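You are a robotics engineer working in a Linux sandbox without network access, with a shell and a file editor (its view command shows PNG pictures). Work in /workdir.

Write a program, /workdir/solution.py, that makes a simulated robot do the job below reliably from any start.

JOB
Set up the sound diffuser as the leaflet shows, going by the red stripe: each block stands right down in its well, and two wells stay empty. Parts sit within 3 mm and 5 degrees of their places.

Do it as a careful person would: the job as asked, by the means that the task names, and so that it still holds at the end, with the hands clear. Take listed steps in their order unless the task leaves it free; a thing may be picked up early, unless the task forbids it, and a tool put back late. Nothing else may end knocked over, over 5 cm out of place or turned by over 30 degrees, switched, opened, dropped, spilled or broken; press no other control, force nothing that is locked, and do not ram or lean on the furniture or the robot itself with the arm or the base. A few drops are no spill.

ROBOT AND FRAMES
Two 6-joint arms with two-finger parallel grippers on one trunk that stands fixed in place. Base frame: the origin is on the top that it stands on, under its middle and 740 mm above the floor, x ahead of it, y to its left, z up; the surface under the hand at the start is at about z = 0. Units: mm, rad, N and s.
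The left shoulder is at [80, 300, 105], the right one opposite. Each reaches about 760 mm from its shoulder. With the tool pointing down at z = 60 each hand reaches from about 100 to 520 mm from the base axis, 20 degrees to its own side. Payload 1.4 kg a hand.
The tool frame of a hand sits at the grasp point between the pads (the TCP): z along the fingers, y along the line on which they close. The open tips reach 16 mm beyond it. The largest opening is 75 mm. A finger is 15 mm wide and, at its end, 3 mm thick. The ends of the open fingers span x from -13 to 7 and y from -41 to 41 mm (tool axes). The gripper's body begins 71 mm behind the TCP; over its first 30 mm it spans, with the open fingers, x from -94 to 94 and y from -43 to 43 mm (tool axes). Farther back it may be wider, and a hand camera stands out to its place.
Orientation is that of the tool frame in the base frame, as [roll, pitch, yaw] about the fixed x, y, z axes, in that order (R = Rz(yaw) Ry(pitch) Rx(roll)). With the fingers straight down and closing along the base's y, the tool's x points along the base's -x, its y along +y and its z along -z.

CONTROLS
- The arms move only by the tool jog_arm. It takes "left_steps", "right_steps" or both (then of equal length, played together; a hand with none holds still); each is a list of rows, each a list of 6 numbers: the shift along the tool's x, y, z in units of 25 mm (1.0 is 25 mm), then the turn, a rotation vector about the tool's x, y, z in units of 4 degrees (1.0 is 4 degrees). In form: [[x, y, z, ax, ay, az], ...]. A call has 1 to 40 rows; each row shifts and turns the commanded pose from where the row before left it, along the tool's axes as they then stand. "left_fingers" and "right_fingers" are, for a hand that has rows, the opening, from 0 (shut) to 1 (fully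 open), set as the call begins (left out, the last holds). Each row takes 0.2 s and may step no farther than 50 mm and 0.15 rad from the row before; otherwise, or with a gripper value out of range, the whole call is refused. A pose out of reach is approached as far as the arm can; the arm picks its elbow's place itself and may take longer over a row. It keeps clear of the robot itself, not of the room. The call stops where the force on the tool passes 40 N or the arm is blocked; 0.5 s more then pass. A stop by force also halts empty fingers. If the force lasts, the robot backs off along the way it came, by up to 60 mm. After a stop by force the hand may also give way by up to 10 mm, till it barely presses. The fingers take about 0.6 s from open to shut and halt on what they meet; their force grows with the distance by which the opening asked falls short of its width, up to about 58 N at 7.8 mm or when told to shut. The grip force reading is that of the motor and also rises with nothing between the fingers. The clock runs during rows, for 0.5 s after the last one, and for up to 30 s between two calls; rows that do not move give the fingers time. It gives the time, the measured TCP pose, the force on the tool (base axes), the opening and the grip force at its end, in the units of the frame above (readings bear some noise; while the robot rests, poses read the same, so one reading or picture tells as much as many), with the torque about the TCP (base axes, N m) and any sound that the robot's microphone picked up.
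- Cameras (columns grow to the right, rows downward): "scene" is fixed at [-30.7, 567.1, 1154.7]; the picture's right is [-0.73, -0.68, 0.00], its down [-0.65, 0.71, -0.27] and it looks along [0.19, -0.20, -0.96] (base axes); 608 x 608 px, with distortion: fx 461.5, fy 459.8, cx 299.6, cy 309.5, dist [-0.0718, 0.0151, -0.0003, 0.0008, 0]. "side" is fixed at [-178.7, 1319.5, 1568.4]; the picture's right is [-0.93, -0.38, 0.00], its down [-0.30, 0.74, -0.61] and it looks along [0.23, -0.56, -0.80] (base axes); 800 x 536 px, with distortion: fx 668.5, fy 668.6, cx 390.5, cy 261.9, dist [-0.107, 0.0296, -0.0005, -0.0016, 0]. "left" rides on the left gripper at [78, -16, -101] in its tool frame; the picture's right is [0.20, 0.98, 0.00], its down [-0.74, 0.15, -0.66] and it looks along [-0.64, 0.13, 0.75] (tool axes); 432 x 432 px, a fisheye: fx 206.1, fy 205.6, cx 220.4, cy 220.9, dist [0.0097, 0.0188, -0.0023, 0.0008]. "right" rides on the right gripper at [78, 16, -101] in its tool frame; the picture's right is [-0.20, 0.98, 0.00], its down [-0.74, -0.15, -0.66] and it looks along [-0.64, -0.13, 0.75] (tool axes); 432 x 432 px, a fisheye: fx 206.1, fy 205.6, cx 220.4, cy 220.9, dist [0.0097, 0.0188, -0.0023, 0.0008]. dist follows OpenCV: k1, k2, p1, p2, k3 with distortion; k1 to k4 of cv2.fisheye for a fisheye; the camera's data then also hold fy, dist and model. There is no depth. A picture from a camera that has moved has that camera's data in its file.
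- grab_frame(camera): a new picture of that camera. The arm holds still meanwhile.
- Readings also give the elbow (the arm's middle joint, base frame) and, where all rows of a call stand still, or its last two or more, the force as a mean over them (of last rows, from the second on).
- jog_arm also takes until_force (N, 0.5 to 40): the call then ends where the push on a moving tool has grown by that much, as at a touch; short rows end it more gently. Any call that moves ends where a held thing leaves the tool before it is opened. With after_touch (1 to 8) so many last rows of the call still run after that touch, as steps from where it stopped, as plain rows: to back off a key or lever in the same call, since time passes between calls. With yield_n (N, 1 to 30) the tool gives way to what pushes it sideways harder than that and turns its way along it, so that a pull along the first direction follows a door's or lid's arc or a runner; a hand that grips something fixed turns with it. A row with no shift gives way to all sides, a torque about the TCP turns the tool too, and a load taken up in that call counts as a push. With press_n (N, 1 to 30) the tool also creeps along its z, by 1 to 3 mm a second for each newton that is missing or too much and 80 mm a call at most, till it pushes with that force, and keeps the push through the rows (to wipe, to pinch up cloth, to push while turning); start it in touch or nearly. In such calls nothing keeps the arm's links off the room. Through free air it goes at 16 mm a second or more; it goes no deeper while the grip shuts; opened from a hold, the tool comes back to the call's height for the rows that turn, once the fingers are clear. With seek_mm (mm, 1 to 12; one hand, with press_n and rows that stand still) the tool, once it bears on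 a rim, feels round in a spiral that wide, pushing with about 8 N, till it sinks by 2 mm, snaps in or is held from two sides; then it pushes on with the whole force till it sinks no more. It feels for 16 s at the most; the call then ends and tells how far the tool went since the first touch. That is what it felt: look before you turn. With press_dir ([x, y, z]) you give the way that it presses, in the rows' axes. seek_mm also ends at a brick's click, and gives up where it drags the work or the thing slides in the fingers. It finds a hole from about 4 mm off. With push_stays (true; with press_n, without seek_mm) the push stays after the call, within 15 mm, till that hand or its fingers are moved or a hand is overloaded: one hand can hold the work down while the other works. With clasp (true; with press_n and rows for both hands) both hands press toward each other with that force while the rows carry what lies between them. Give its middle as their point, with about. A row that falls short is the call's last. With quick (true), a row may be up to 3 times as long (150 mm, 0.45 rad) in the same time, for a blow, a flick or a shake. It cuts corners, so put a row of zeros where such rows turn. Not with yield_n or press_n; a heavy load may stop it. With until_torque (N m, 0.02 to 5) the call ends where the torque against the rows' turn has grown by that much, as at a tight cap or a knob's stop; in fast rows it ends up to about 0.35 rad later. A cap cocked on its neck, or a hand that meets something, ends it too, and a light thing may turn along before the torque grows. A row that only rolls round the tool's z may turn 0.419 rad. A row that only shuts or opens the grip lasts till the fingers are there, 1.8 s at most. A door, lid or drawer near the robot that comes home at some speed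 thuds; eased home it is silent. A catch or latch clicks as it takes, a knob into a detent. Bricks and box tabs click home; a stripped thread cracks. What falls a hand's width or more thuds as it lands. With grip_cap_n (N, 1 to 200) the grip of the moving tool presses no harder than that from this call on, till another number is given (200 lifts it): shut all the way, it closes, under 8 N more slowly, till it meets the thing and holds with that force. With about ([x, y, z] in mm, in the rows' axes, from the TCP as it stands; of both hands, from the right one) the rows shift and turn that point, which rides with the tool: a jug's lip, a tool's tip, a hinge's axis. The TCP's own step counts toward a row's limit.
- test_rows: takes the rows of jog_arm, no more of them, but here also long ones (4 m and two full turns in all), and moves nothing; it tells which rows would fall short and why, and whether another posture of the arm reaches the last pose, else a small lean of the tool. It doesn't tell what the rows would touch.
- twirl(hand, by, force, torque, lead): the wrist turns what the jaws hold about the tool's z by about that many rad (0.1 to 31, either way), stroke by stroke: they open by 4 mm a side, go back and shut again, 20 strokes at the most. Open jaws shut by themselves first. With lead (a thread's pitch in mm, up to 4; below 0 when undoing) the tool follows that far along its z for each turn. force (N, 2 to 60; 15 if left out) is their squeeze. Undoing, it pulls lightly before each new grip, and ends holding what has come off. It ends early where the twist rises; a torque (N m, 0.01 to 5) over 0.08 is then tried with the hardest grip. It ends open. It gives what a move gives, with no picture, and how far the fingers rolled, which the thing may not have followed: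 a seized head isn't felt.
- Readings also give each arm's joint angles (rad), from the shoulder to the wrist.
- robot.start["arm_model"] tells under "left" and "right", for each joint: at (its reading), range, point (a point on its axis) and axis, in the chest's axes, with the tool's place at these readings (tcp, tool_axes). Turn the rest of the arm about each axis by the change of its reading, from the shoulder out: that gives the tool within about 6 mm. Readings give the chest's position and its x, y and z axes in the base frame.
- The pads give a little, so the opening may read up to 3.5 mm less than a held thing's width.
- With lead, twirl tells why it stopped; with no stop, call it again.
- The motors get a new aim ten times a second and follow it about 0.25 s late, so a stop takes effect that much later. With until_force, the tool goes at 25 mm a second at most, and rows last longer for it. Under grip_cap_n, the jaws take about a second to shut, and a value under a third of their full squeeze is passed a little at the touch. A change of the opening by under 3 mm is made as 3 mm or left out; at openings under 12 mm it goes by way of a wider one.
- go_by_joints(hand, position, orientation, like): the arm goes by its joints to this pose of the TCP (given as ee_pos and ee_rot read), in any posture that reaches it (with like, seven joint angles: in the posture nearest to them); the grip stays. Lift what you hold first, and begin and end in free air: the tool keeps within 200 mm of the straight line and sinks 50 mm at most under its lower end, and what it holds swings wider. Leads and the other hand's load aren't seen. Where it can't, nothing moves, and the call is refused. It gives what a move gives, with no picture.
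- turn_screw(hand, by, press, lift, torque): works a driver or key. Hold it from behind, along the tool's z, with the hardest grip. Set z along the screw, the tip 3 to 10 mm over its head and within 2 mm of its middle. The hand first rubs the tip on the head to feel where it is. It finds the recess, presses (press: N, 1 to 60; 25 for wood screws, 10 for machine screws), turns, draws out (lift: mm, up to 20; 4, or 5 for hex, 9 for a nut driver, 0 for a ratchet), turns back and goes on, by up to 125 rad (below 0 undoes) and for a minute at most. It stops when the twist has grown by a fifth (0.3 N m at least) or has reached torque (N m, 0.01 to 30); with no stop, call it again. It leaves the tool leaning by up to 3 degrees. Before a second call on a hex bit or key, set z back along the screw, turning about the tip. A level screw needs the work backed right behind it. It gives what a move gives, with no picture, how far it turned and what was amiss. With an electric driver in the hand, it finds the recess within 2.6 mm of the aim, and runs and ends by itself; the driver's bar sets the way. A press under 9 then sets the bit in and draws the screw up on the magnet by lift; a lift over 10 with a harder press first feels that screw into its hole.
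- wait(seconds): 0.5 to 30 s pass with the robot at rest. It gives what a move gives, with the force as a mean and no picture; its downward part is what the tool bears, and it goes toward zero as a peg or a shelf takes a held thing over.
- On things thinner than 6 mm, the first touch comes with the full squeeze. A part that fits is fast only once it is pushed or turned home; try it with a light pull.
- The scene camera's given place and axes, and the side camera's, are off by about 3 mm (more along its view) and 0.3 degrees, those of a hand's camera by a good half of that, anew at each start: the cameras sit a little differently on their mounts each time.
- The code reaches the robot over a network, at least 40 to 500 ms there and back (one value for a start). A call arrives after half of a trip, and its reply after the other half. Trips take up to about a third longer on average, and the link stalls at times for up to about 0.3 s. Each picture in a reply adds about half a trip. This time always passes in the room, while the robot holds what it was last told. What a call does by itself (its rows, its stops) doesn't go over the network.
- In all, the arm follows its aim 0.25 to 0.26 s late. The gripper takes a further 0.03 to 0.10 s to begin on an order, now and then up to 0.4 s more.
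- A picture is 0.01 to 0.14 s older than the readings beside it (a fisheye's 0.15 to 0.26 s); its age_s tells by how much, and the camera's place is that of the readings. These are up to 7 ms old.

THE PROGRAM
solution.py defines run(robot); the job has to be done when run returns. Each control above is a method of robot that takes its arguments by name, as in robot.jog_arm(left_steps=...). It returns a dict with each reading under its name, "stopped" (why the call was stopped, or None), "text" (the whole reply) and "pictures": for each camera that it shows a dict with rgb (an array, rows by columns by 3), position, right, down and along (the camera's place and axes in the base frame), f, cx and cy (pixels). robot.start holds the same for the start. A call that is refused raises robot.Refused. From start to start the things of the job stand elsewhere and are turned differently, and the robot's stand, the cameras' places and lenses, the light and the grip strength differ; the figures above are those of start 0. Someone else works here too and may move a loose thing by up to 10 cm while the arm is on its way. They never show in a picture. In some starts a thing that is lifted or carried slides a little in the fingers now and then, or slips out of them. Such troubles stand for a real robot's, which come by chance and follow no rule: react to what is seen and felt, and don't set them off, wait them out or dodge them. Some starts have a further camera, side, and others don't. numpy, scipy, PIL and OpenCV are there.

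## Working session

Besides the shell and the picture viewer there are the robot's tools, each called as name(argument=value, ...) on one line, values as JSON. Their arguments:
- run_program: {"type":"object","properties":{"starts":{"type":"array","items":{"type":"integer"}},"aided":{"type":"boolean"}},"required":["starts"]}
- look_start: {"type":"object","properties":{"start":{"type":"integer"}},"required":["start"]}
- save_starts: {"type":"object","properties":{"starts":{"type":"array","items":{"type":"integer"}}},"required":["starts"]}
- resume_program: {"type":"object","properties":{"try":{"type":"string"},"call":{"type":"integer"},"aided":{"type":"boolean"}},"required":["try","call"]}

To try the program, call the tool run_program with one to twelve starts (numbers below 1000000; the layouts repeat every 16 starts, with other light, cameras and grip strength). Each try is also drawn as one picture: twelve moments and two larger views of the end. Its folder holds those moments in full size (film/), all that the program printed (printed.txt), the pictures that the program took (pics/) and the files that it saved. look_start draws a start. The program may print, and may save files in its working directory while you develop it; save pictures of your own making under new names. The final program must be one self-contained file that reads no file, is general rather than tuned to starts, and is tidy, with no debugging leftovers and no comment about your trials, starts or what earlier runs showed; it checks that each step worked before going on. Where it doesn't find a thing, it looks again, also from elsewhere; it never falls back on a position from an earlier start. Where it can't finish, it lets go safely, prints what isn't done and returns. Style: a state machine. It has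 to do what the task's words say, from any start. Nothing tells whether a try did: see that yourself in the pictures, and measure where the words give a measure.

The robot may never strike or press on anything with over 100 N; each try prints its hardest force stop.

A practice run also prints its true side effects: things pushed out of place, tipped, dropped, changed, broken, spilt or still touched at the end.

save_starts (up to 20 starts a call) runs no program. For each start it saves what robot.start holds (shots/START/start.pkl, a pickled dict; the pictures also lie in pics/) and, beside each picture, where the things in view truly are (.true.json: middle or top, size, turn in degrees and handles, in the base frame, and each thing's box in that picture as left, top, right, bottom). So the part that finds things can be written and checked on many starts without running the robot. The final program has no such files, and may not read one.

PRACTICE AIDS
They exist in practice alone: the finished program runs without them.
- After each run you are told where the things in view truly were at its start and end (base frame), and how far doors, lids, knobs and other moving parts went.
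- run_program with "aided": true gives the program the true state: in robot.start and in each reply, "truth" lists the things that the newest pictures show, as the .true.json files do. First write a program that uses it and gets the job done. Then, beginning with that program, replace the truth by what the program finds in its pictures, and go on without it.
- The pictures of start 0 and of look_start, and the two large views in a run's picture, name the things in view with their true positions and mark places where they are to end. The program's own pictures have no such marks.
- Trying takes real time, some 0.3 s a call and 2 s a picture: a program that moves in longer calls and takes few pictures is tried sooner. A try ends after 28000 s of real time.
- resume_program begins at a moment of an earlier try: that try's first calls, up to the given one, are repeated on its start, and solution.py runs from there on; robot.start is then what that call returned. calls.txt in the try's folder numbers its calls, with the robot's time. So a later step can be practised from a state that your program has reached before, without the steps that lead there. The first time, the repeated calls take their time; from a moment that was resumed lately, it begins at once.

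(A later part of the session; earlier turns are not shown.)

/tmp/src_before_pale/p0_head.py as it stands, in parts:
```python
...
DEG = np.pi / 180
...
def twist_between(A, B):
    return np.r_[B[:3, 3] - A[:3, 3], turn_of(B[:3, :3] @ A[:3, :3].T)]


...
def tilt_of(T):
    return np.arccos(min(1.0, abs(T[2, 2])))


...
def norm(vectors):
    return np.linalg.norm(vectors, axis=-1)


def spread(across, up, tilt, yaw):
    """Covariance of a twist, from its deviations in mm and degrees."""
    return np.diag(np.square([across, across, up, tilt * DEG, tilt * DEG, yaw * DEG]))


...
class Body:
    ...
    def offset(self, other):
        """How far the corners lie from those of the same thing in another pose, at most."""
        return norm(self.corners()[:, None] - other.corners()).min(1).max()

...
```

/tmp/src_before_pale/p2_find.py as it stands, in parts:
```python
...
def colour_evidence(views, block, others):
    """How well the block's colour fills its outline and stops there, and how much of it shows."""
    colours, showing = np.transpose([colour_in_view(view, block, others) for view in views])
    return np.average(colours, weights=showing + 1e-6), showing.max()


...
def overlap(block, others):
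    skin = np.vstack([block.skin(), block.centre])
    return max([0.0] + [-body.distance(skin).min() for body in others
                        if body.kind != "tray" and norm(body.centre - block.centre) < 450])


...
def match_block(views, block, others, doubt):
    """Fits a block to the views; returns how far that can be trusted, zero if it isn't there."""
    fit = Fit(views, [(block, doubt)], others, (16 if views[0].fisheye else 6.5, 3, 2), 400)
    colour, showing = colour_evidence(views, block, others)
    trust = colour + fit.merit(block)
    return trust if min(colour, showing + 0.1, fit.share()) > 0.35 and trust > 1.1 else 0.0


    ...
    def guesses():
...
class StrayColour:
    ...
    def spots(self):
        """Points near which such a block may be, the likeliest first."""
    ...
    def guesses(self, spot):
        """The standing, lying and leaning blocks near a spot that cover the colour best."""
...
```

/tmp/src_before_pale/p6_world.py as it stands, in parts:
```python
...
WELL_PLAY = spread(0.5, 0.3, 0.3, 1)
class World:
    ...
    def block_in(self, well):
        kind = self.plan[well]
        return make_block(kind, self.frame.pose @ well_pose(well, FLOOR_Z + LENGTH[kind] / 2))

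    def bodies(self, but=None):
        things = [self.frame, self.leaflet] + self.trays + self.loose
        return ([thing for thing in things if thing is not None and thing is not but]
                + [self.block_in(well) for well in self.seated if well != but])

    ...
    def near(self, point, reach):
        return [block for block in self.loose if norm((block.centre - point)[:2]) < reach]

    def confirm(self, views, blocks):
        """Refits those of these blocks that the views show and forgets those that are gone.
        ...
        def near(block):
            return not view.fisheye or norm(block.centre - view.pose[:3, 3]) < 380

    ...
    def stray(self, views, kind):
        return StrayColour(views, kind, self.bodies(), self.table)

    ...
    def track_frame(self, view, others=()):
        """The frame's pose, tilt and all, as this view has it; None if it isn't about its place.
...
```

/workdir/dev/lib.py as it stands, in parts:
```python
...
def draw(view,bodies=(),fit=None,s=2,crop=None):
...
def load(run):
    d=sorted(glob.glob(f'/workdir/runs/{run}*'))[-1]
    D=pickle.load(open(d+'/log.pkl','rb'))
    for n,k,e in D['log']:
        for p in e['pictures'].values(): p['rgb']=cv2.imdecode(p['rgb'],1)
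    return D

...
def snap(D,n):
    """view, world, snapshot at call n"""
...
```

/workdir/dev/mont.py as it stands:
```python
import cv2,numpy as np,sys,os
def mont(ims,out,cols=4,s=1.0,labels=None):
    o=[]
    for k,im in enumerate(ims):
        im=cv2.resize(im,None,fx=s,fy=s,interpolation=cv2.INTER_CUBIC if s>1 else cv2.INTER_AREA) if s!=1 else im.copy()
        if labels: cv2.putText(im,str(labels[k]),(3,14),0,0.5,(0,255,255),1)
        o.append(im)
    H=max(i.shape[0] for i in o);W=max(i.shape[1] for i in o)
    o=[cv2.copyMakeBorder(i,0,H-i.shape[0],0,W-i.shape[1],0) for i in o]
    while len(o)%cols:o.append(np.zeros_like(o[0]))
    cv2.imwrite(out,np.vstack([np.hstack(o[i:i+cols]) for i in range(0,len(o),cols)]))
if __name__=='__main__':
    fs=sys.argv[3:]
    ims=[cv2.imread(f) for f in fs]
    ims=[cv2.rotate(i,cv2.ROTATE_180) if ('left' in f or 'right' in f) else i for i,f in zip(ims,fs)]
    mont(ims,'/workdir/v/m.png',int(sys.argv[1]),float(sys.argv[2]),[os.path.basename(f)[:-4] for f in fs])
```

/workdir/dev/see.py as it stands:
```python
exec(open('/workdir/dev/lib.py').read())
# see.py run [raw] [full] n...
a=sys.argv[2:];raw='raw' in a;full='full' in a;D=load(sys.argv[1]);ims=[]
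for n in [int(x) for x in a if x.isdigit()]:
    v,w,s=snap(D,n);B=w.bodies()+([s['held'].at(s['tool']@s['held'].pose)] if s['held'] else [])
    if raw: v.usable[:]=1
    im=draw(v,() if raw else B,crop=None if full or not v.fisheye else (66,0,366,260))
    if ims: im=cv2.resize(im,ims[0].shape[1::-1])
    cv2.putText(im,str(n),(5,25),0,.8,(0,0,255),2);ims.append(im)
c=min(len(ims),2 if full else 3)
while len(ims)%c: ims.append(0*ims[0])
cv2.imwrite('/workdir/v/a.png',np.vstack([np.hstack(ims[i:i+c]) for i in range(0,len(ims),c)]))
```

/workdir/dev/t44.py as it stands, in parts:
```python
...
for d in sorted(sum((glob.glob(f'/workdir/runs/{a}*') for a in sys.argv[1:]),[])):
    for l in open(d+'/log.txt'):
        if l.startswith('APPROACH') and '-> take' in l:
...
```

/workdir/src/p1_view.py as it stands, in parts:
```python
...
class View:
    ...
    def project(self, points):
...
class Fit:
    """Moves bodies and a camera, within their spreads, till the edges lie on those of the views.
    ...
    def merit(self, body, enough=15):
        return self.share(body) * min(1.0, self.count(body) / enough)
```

```bash
cd /workdir && grep -H "confirm.*~\|doubt" runs/02[34]_*/log.txt | sed 's/runs\///; s/\/log.txt//' | cut -c1-210; python3 dev/see.py 024_start117 219 228 230 232
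```

```text
023_start100:   confirm 43 18 ~o(185,26,40|-3,0|1.2)5 
023_start100:   confirm 81 16 ~o(189,26,39|-4,0|1.7)4 
023_start100:   confirm 147 13 ~t(261,476,52|-1,0|1.9)5 
023_start100:   confirm 212 10 ~t(193,-41,51|3,0|1.8)4 
023_start100:   confirm 227 9 ~t(188,-42,52|3,0|1.8)5 
023_start100:   confirm 259 7 ~b(260,542,65|-2,0|1.7)4 
023_start101:   confirm 43 18 ~o(177,19,40|-1,0|1.3)6 
023_start101:   confirm 169 11 ~b(256,534,66|-3,0|1.9)5 
023_start101:   confirm 240 8 ~t(252,469,52|-0,0|1.6)5 
023_start102:   confirm 41 18 ~o(179,645,40|2,0|1.3)6 
023_start102:   confirm 82 16 ~o(183,645,40|3,0|1.8)4 
023_start104:   confirm 219 8 ~b(253,57,63|1,0|1.9)4 
023_start105:   confirm 43 18 ~o(183,23,40|-3,0|1.3)7 
023_start105:   confirm 100 16 ~o(187,23,40|-4,0|1.6)4 
023_start105:   confirm 173 12 ~b(258,536,64|-2,0|1.9)5 
023_start106:   confirm 43 18 ~o(173,16,40|-2,0|1.4)5 
023_start106:   confirm 117 14 ~o(177,15,40|-4,0|1.7)5 
023_start106:   confirm 150 12 ~b(247,595,66|-2,0|1.9)4 
023_start106:   confirm 167 10 -o(175,630,40|4,0|1.8) ~b(247,527,65|-3,0|1.9)4 
023_start106:   confirm 466 3 ~b(8,554,61|11,0|1.8)4 
023_start106:   confirm 489 2 ~b(245,665,65|5,0|1.6)5 
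023_start108:   confirm 43 18 ~o(181,23,40|-2,0|1.3)7 
023_start108:   confirm 80 17 ~o(187,24,40|-3,0|1.7)6 
023_start109:   confirm 35 18  doubt o(182,702,40|1,0|1.7)
023_start109:   confirm 43 17 ~o(175,21,40|-2,0|1.4)7 
023_start109:   confirm 77 17 ~o(181,22,40|-4,0|1.7)6 
023_start110:   confirm 39 18 ~w(154,502,28|-6,0|1.9)4 
023_start110:   confirm 43 18 ~o(181,14,40|-2,0|1.4)5 
023_start110:   confirm 129 13 ~t(228,464,53|-1,0|1.7)5 ~b(231,533,65|-5,0|1.8)7 
023_start110:   confirm 148 12 ~b(227,533,65|-5,0|1.7)5 
023_start110:   confirm 168 12 ~b(225,598,65|-4,0|1.9)4 
023_start110:   confirm 222 9 ~t(186,-53,51|3,0|1.8)4 
023_start110:   confirm 258 7 ~t(222,468,52|-1,0|1.5)7 
023_start110:   confirm 299 5 ~b(225,533,65|-4,0|1.9)5 
023_start111:   confirm 41 17 ~o(174,22,40|-1,0|1.4)6 
023_start111:   confirm 102 16 ~o(178,22,40|-3,0|1.6)4 
023_start111:   confirm 295 11 ~b(238,535,65|-3,0|1.8)4 
024_start112:   confirm 43 18 ~o(182,22,40|-2,0|1.4)5 
024_start113:   confirm 43 18 ~o(172,24,40|-3,0|1.3)6 ~t(172,-44,53|6,0|1.2)6 ~b(248,-11,64|4,0|1.9)4 
024_start113:   confirm 65 17 ~o(177,23,40|-3,0|1.7)5 
024_start113:   confirm 81 16 ~t(177,-43,53|3,0|1.8)6 
024_start114:   confirm 43 18 ~o(169,20,40|-1,0|1.3)7 
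024_start114:   confirm 48 18 ~o(174,20,40|-3,0|1.7)5 
024_start114:   confirm 137 13 ~b(234,535,65|-6,0|1.7)5 
024_start115:   confirm 43 18 ~o(174,24,40|-2,0|1.3)5 
024_start115:   confirm 65 17 ~o(179,24,40|-4,0|1.7)5 
024_start116:   confirm 43 18 ~o(176,24,40|-2,0|1.4)5 
024_start116:   confirm 86 16 ~o(180,25,39|-4,0|1.7)5 
024_start117:   confirm 43 18 ~o(180,16,40|-2,0|1.4)5 
024_start117:   confirm 45 18 ~w(186,-183,27|4,0|1.8)4 
024_start117:   confirm 65 17 ~o(185,17,39|-4,0|1.7)5 
024_start118:   confirm 41 18 ~o(181,635,40|2,0|1.3)6 
024_start118:   confirm 43 18 ~o(177,19,40|-2,0|1.3)6 
024_start118:   confirm 82 16 ~o(183,19,40|-4,0|1.7)6 
024_start118:   confirm 174 11 ~b(256,535,65|-3,0|1.9)4 
024_start118:   confirm 290 6 ~b(252,56,63|1,0|1.9)4 
024_start119:   confirm 39 18 ~b(253,541,65|34,0|1.2)11 
024_start119:   confirm 41 18  doubt b(253,541,65|34,0|1.2)
024_start119:   confirm 43 18 ~o(176,21,40|-2,0|1.3)6 
024_start119:   confirm 49 18  doubt b(253,541,65|34,0|1.2)
024_start119:   confirm 65 17  doubt b(253,541,65|34,0|1.2)
024_start119:   confirm 167 11 -o(179,634,39|3,0|1.8) doubt b(253,541,65|34,0|1.2)
024_start119:   confirm 201 11 ~b(252,532,66|5,0|1.4)6 
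024_start120:   confirm 35 18 ~o(181,693,39|-0,0|1.7)4 
024_start121:   confirm 35 18 ~o(173,697,40|12,0|1.2)5 ~b(242,666,62|6,0|1.9)4 
024_start121:   confirm 37 18 ~o(171,702,40|2,0|1.7)5 ~o(171,635,40|5,0|1.8)4 
024_start121:   confirm 43 18 ~o(169,20,40|-2,0|1.3)5 
024_start121:   confirm 119 14 ~o(173,19,40|-3,0|1.7)4 
024_start121:   confirm 155 12 ~b(242,533,64|-2,0|1.9)4 
024_start122:   confirm 43 18 ~o(176,20,40|-2,0|1.4)4 
024_start122:   confirm 117 14 ~o(181,20,40|-4,0|1.6)4 
024_start123:   confirm 43 18 ~o(180,17,40|-2,0|1.3)5 
024_start123:   confirm 104 15 ~o(184,18,39|-3,0|1.7)5 
```

View /workdir/v/a.png

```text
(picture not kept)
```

```bash
cd /workdir && cat > dev/t52.py <<'EOF'
exec(open('/workdir/dev/lib.py').read())
D=load('024_start117');well=(3,0);ims=[]
last=[s['n'] for s in D['snaps'] if 'inspect' in s['by']]
for ns in ([219],[228,230,232],[254],last):
    vs=[];w=snap(D,ns[-1])[1]
    if well not in w.seated: w.seated.append(well)
    w.loose=[b for b in w.loose if norm(b.centre-w.block_in(well).centre)>20]
    for n in ns:
        v=snap(D,n)[0];w.track_frame(v);vs.append(v)
    seated,block,oth=w.block_in(well),w.block_in(well),w.bodies(but=well)
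    col,sh=colour_evidence(vs,seated,oth)
    f=Fit(vs,[(seated,WELL_PLAY)],oth,(6.5,3,2),0)
    e=match_block(vs,block,oth,spread(2,6,4,3))
    print(ns,f'col {col:.2f} show {sh:.2f} edge {f.merit(seated):.2f} elsewhere {e:.2f} off {block.offset(seated):.1f}',twist_between(w.block_in(well).pose,block.pose)/np.r_[1,1,1,DEG,DEG,DEG])
    v=vs[-1];c=v.project(w.block_in(well).centre+(0,0,20))
    ims.append(cv2.resize(draw(v,w.bodies(),s=5,crop=(c[0]-55,c[1]-55,c[0]+55,c[1]+55)),(450,450)))
cv2.imwrite('/workdir/v/a.png',np.hstack(ims))
EOF
python3 dev/t52.py
```

```text
[219] col 0.74 show 0.89 edge 0.53 elsewhere 1.53 off 6.1 [-1.01 -0.23 -2.99 -0.37  3.5   0.95]
[228, 230, 232] col 0.89 show 0.93 edge 0.63 elsewhere 1.62 off 3.1 [-1.72 -0.96  0.29  0.22  1.75  1.55]
[254] col 0.73 show 0.90 edge 0.53 elsewhere 1.58 off 4.3 [ 0.62  0.73 -3.02  0.58  2.02 -0.1 ]
[425, 427, 429] col 0.86 show 0.89 edge 0.78 elsewhere 1.64 off 0.9 [ 0.63 -0.15  0.42 -0.63  0.05 -0.04]
```

View /workdir/v/a.png

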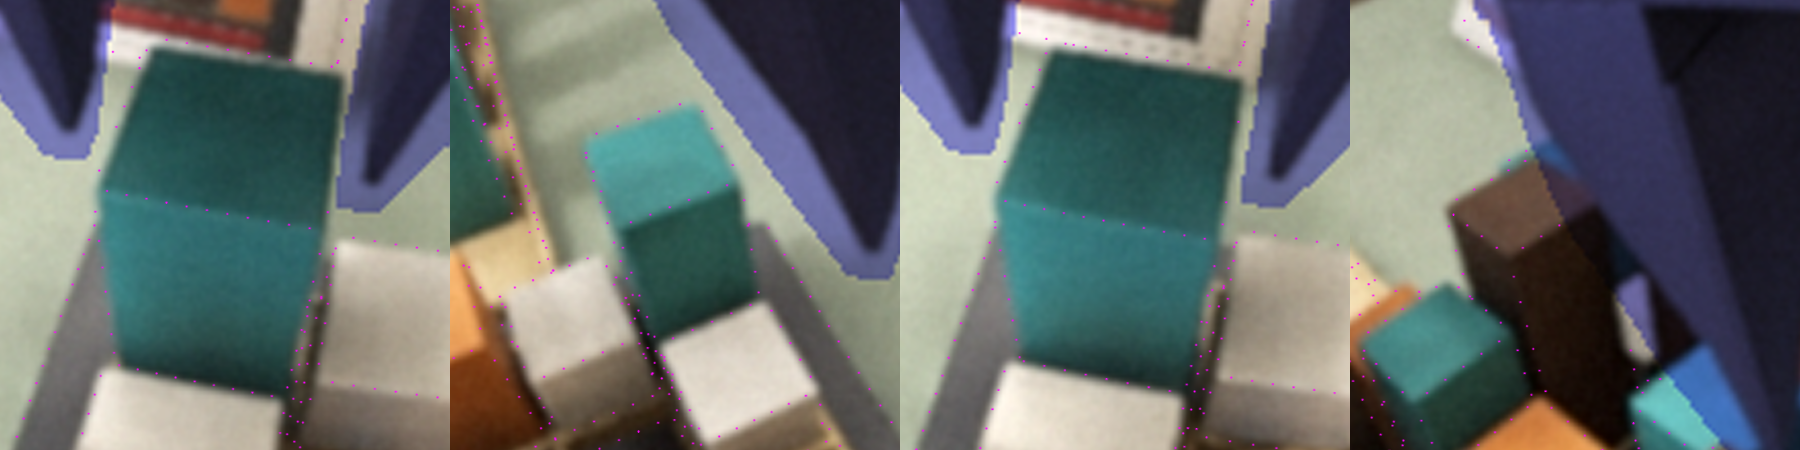

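```bash
cd /workdir && awk '/^TAKE (1[789][0-9])/{p=1} p' runs/024_start122/log.txt | grep -v "^   move.*w [0-9.]* $\|fingers\|^   aim" | sed -n 8,100p | cut -c1-230
```

```text
RELEASE 186 -> choose 
CHOOSE 186 -> approach o(181,20,40|-4,0|1.6) (3, 3) grasp [-7.  0. 32.] lean 20 head -4 gap [8.4]
   confirm 189 10  
APPROACH 189 -> take o(181,20,40|-3,0|1.7) (3, 3) grasp [-7.  0. 32.] lean 20 head -3 gap [8.7]
TAKE 192 -> carry 
   !! 193 jog_arm {'stopped': 'stopped in row 8 (left hand): the held thing left the tool; the commanded pose is now the measured one', 'heard': 'thud', 'stopped in row 8 (left hand)': 'the held thing left the tool; the commanded 
   move 193 t 601.7 [174.8  26.4 209.3] err [-128.  -178.7   60.4   -1.9   -4.    -3. ] F [0.6, -1.4, -0.1] w 0.0 FAILED
CARRY 193 -> dropped 
DROPPED 194 -> search 
   NO ROUTE [ 1.1  0.1  1.4  1.5  1.6 -0.2] [1.3 0.2 1.3 1.5 1.5 0.7]
   confirm 206 9  
   examine 206 9  
   confirm 212 9  
   examine 212 9  
SEARCH 245 -> choose 
CHOOSE 245 -> search 
   NO ROUTE [ 1.1  0.2  1.3  1.5  1.6 -0.1] [1.3 0.3 1.2 1.5 1.5 0.7]
   confirm 256 9  
   examine 256 10 +o(204,20,42|9,43|1.3) 
SEARCH 256 -> choose 
CHOOSE 256 -> rearrange 
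REARRANGE 256 -> approach b(254,53,65|6,0|1.7) None grasp [ 0. -0. 45.] lean 12 head -84 gap [14.7]
   confirm 259 10  
APPROACH 259 -> take b(253,53,64|6,0|1.7) None grasp [ 0. -0. 45.] lean 12 head -84 gap [14.3]
TAKE 262 -> carry 
CARRY 262 -> park 
PARK 264 -> gauge b(6,554,60|12,0|0.0) lean 12
   load 265 [10.  0. 45.] -12.1 -> [ 9.3 -0.6 44.8] -12.0 d 1.4 trust 1.00 55/1.00 55/1.00 55/1.00
GAUGE 265 -> set_down 
   confirm 269 10  
SET_DOWN 269 -> choose 
CHOOSE 269 -> rearrange 
REARRANGE 269 -> approach b(252,-14,64|6,0|1.6) None grasp [ 0.  0. 45.] lean 12 head -84 gap [22.1]
   confirm 273 9 -o(204,20,42|9,43|1.3) 
APPROACH 273 -> missed 
MISSED 273 -> search 
   confirm 287 9  
   examine 287 10 +o(229,25,21|-34,90|1.6) 
SEARCH 287 -> choose 
CHOOSE 287 -> rearrange 
REARRANGE 287 -> approach b(252,-14,64|5,0|1.6) None grasp [ 0.  0. 45.] lean 16 head 5 gap [17.4]
   confirm 290 10  
APPROACH 290 -> take b(252,-14,64|5,0|1.8) None grasp [ 0.  0. 45.] lean 16 head 5 gap [17.]
TAKE 293 -> carry 
CARRY 293 -> park 
PARK 295 -> gauge b(35,659,60|4,0|0.0) lean 16
   load 296 [13.   0.  43.6] -16.1 -> [14.5  0.1 47. ] -15.7 d 4.0 trust 1.00 43/0.73 58/1.00 58/1.00
   load 298 [13.   0.  43.6] -16.1 -> [14.4  0.2 47.5] -15.8 d 4.3 trust 1.00 43/0.73 58/1.00 58/1.00
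GAUGE 298 -> carry 
CARRY 298 -> park 
PARK 299 -> gauge b(35,659,60|4,0|0.0) lean 16
   load 300 [14.4  0.2 47.5] -15.8 -> [14.5  0.2 47.2] -15.7 d 0.4 trust 1.00 58/1.00 58/1.00 58/1.00
GAUGE 300 -> set_down 
   confirm 304 10  
SET_DOWN 304 -> choose 
CHOOSE 304 -> rearrange 
REARRANGE 304 -> approach o(229,25,21|-34,90|1.6) None grasp [-7.  0. 26.] lean 22 head 12 gap [5.4]
   confirm 308 10  
APPROACH 308 -> take o(226,25,23|24,90|1.3) None grasp [-7.  0. 26.] lean 22 head 11 gap [7.5]
TAKE 311 -> carry 
CARRY 311 -> park 
PARK 313 -> gauge o(372,480,35|0,0|0.0) lean 68
   load 314 [21.5 -0.  16.9] -68.0 -> [21.6  0.4 18.1] -67.8 d 1.4 trust 0.89 47/0.89 47/0.87 48/0.91
GAUGE 314 -> set_down 
   confirm 318 10  
SET_DOWN 318 -> choose 
CHOOSE 318 -> approach o(373,482,33|-1,0|1.7) (3, 3) grasp [ 0.  0. 20.] lean 8 head -1 gap [25.]
   confirm 321 10  
APPROACH 321 -> take o(376,480,34|-0,0|1.5) (3, 3) grasp [ 0.  0. 20.] lean 8 head -0 gap [25.]
TAKE 325 -> carry 
CARRY 326 -> gauge 
   load 327 [ 3.1  0.  20.5] -8.2 -> [ 3.6  0.2 20.2] -7.9 d 0.8 trust 0.93 41/0.93 40/0.91 40/0.91
GAUGE 327 -> align 
ALIGN 332 -> insert 
INSERT 333 -> release 
   seats 336 1 9
RELEASE 336 -> choose 
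CHOOSE 336 -> approach t(251,-81,51|2,0|1.7) (3, 0) grasp [-0.   0.  32.5] lean 12 head -88 gap [14.7]
   confirm 339 9  
APPROACH 339 -> take t(252,-81,52|2,0|1.7) (3, 0) grasp [-0.   0.  32.5] lean 12 head -88 gap [13.9]
TAKE 342 -> carry 
   !! 343 jog_arm {'stopped': 'stopped in row 5 (left hand): the held thing left the tool; the commanded pose is now the measured one', 'stopped in row 5 (left hand)': 'the held thing left the tool; the commanded pose is now the m
   move 343 t 1049.3 [248.3 -71.9 188.4] err [ -59.2 -395.7   24.4   -6.3   -8.4  -87.5] F [-0.9, -0.2, -0.6] w 0.0 FAILED
CARRY 343 -> dropped 
DROPPED 344 -> search 
   confirm 358 8  
   examine 358 9 +t(255,-89,51|3,1|1.8) 
SEARCH 358 -> choose 
CHOOSE 358 -> approach t(183,-47,52|4,0|1.7) (3, 0) grasp [ 0.   0.  32.5] lean 8 head -86 gap [14.6]
   confirm 361 9  
APPROACH 361 -> take t(182,-47,52|4,0|1.6) (3, 0) grasp [ 0.   0.  32.5] lean 8 head -86 gap [15.4]
TAKE 364 -> carry 
CARRY 365 -> gauge 
```

```bash
cd /workdir && python3 - <<'EOF'
exec(open('/workdir/dev/lib.py').read())
D=pickle.load(open('/workdir/runs/024_start122/log.pkl','rb'))
print([(s['n'],s['by'][-2:]) for s in D['snaps'] if 194<s['n']<290 and ('views_about' in s['by'] or s['whole'])])
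EOF
python3 dev/see.py 024_start122 raw 204 206 208 210 212 254 256 283 285
```

```text
[(201, ['run', 'search']), (204, ['search', 'views_about']), (206, ['search', 'views_about']), (208, ['search', 'views_about']), (210, ['search', 'views_about']), (212, ['search', 'views_about']), (252, ['run', 'search']), (254, ['search', 'views_about']), (256, ['search', 'views_about']), (280, ['run', 'search']), (283, ['search', 'views_about']), (285, ['search', 'views_about']), (287, ['search', 'views_about'])]
```

View /workdir/v/a.png

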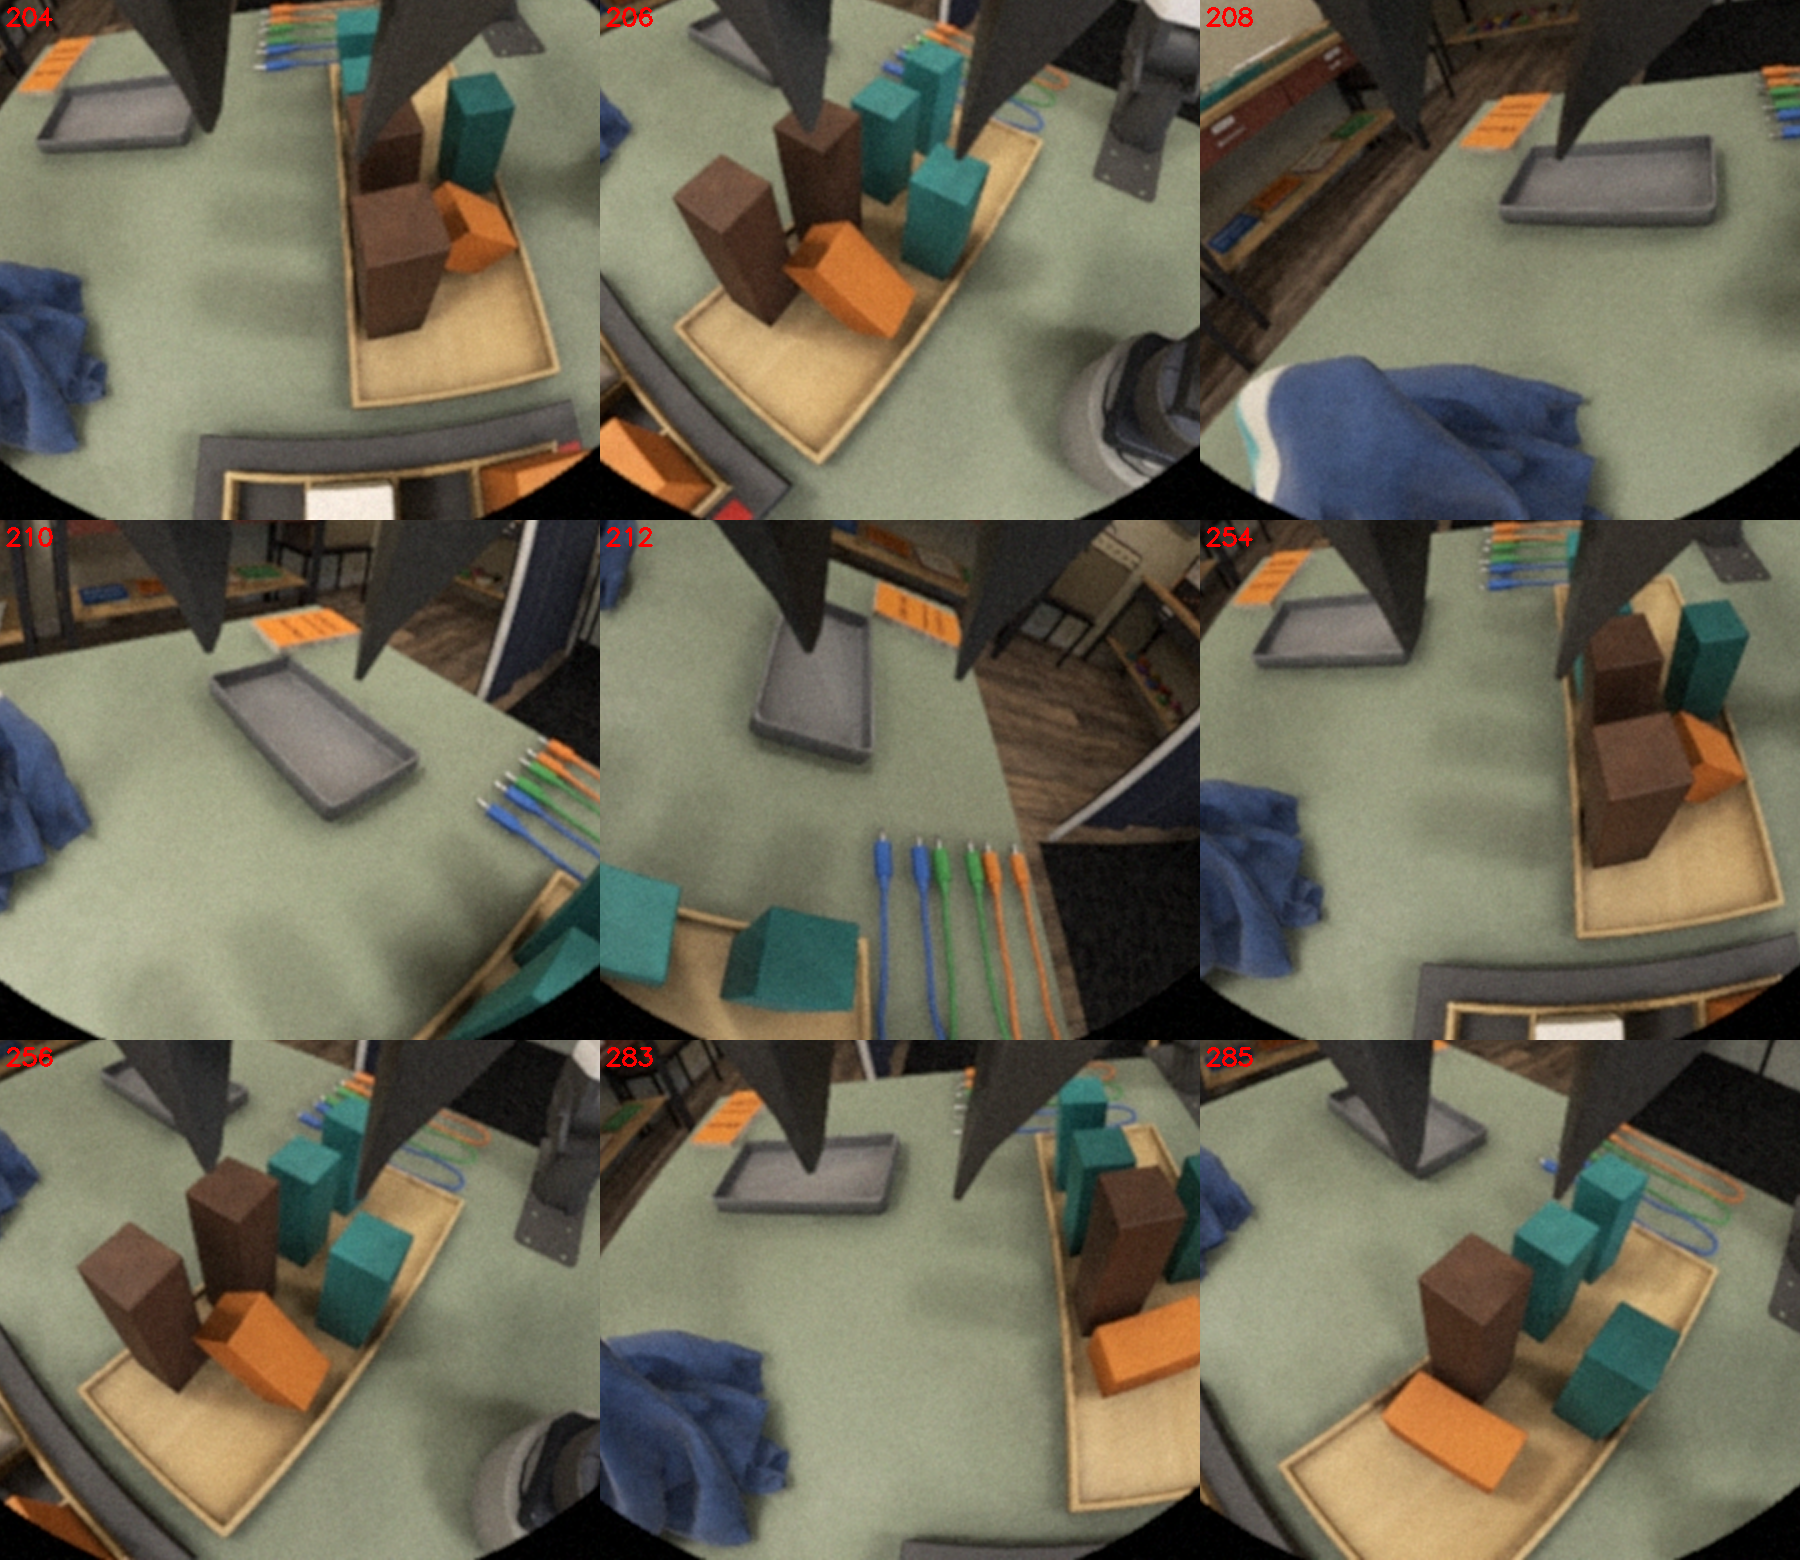

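```bash
cd /workdir && cat > dev/t53.py <<'EOF'
exec(open('/workdir/dev/lib.py').read())
D=load('024_start122');ims=[]
for ns in ([204,206],[254,256]):
    w=snap(D,ns[-1])[1];vs=[snap(D,n)[0] for n in ns]
    w.confirm(vs,w.near(np.array([200,20,0]),200))
    st=w.stray(vs,'orange');sp=[s for s in st.spots() if norm((s-(200,20,0))[:2])<220][:3];print(ns,sp)
    best=None
    for s in sp:
        for b in st.guesses(s):
            o=f'{b.centre} tilt {tilt_of(b.pose)/DEG:.0f} '
            for doubt in (spread(4,4,8,12),spread(2,2,3,3),spread(2,2,3,3)):
                f=Fit(vs,[(b,doubt)],st.known,(16,3,2),400);c,sh=colour_evidence(vs,b,st.known)
                o+=f'| {b.centre} t{tilt_of(b.pose)/DEG:.0f} col {c:.2f} edge {f.merit(b):.2f} ov {overlap(b,st.solids):.0f}'
            print(o)
            if best is None or c+f.merit(b)>best[0]: best=(c+f.merit(b),b)
    for v in vs:
        c=v.project(best[1].centre);f=Fit([v],[(best[1],spread(.01,.01,.01,.01))],st.known,(2,),0)
        ims.append(cv2.resize(draw(v,(),f,s=3,crop=(c[0]-55,c[1]-55,c[0]+55,c[1]+55)),(450,450)))
cv2.imwrite('/workdir/v/a.png',np.hstack(ims))
EOF
python3 dev/t53.py
```

```text
[204, 206] [array([225.49,  11.09,  39.07])]
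[208.18  16.61  34.76] tilt 0 | [205.61  20.98  32.26] t15 col 0.47 edge 0.29 ov 0| [205.18  21.65  32.7 ] t16 col 0.46 edge 0.26 ov 0| [204.83  21.66  32.56] t16 col 0.45 edge 0.26 ov 0
[207.8   16.88  31.35] tilt 90 | [209.68  16.83  30.83] t87 col 0.69 edge 0.22 ov 8| [211.47  16.89  31.8 ] t87 col 0.68 edge 0.27 ov 9| [212.74  16.39  31.94] t87 col 0.68 edge 0.22 ov 10
[204.49  17.64  39.96] tilt 49 | [204.33  19.21  41.01] t42 col 0.77 edge 0.52 ov 0| [204.4   19.24  41.07] t42 col 0.77 edge 0.52 ov 0| [204.41  19.29  41.06] t42 col 0.77 edge 0.52 ov 0
[205.18  13.38  33.4 ] tilt 47 | [204.49  19.2   40.69] t42 col 0.77 edge 0.52 ov 0| [204.43  19.28  41.01] t42 col 0.77 edge 0.52 ov 0| [204.42  19.27  41.04] t42 col 0.77 edge 0.52 ov 0
[254, 256] [array([224.12,  11.64,  41.12])]
[206.99  17.94  34.79] tilt 0 | [203.15  18.61  35.44] t6 col 0.47 edge 0.13 ov 0| [201.92  18.58  36.48] t8 col 0.46 edge 0.19 ov 0| [202.14  18.89  37.76] t8 col 0.46 edge 0.22 ov 0
[207.99  15.01  18.9 ] tilt 90 | [210.8   13.06  20.14] t88 col 0.69 edge 0.24 ov 10| [210.81  13.01  20.08] t88 col 0.69 edge 0.21 ov 10| [211.23  13.22  20.15] t87 col 0.68 edge 0.24 ov 11
[208.14  16.99  36.29] tilt 65 | [206.33  18.67  38.05] t52 col 0.77 edge 0.38 ov 5| [204.14  19.56  40.72] t44 col 0.78 edge 0.47 ov 1| [204.03  19.89  41.7 ] t43 col 0.77 edge 0.56 ov 1
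[205.06  17.14  39.49] tilt 50 | [203.97  19.92  41.72] t43 col 0.77 edge 0.54 ov 1| [204.03  19.94  41.8 ] t43 col 0.77 edge 0.56 ov 1| [204.04  19.95  41.8 ] t43 col 0.77 edge 0.56 ov 1
```

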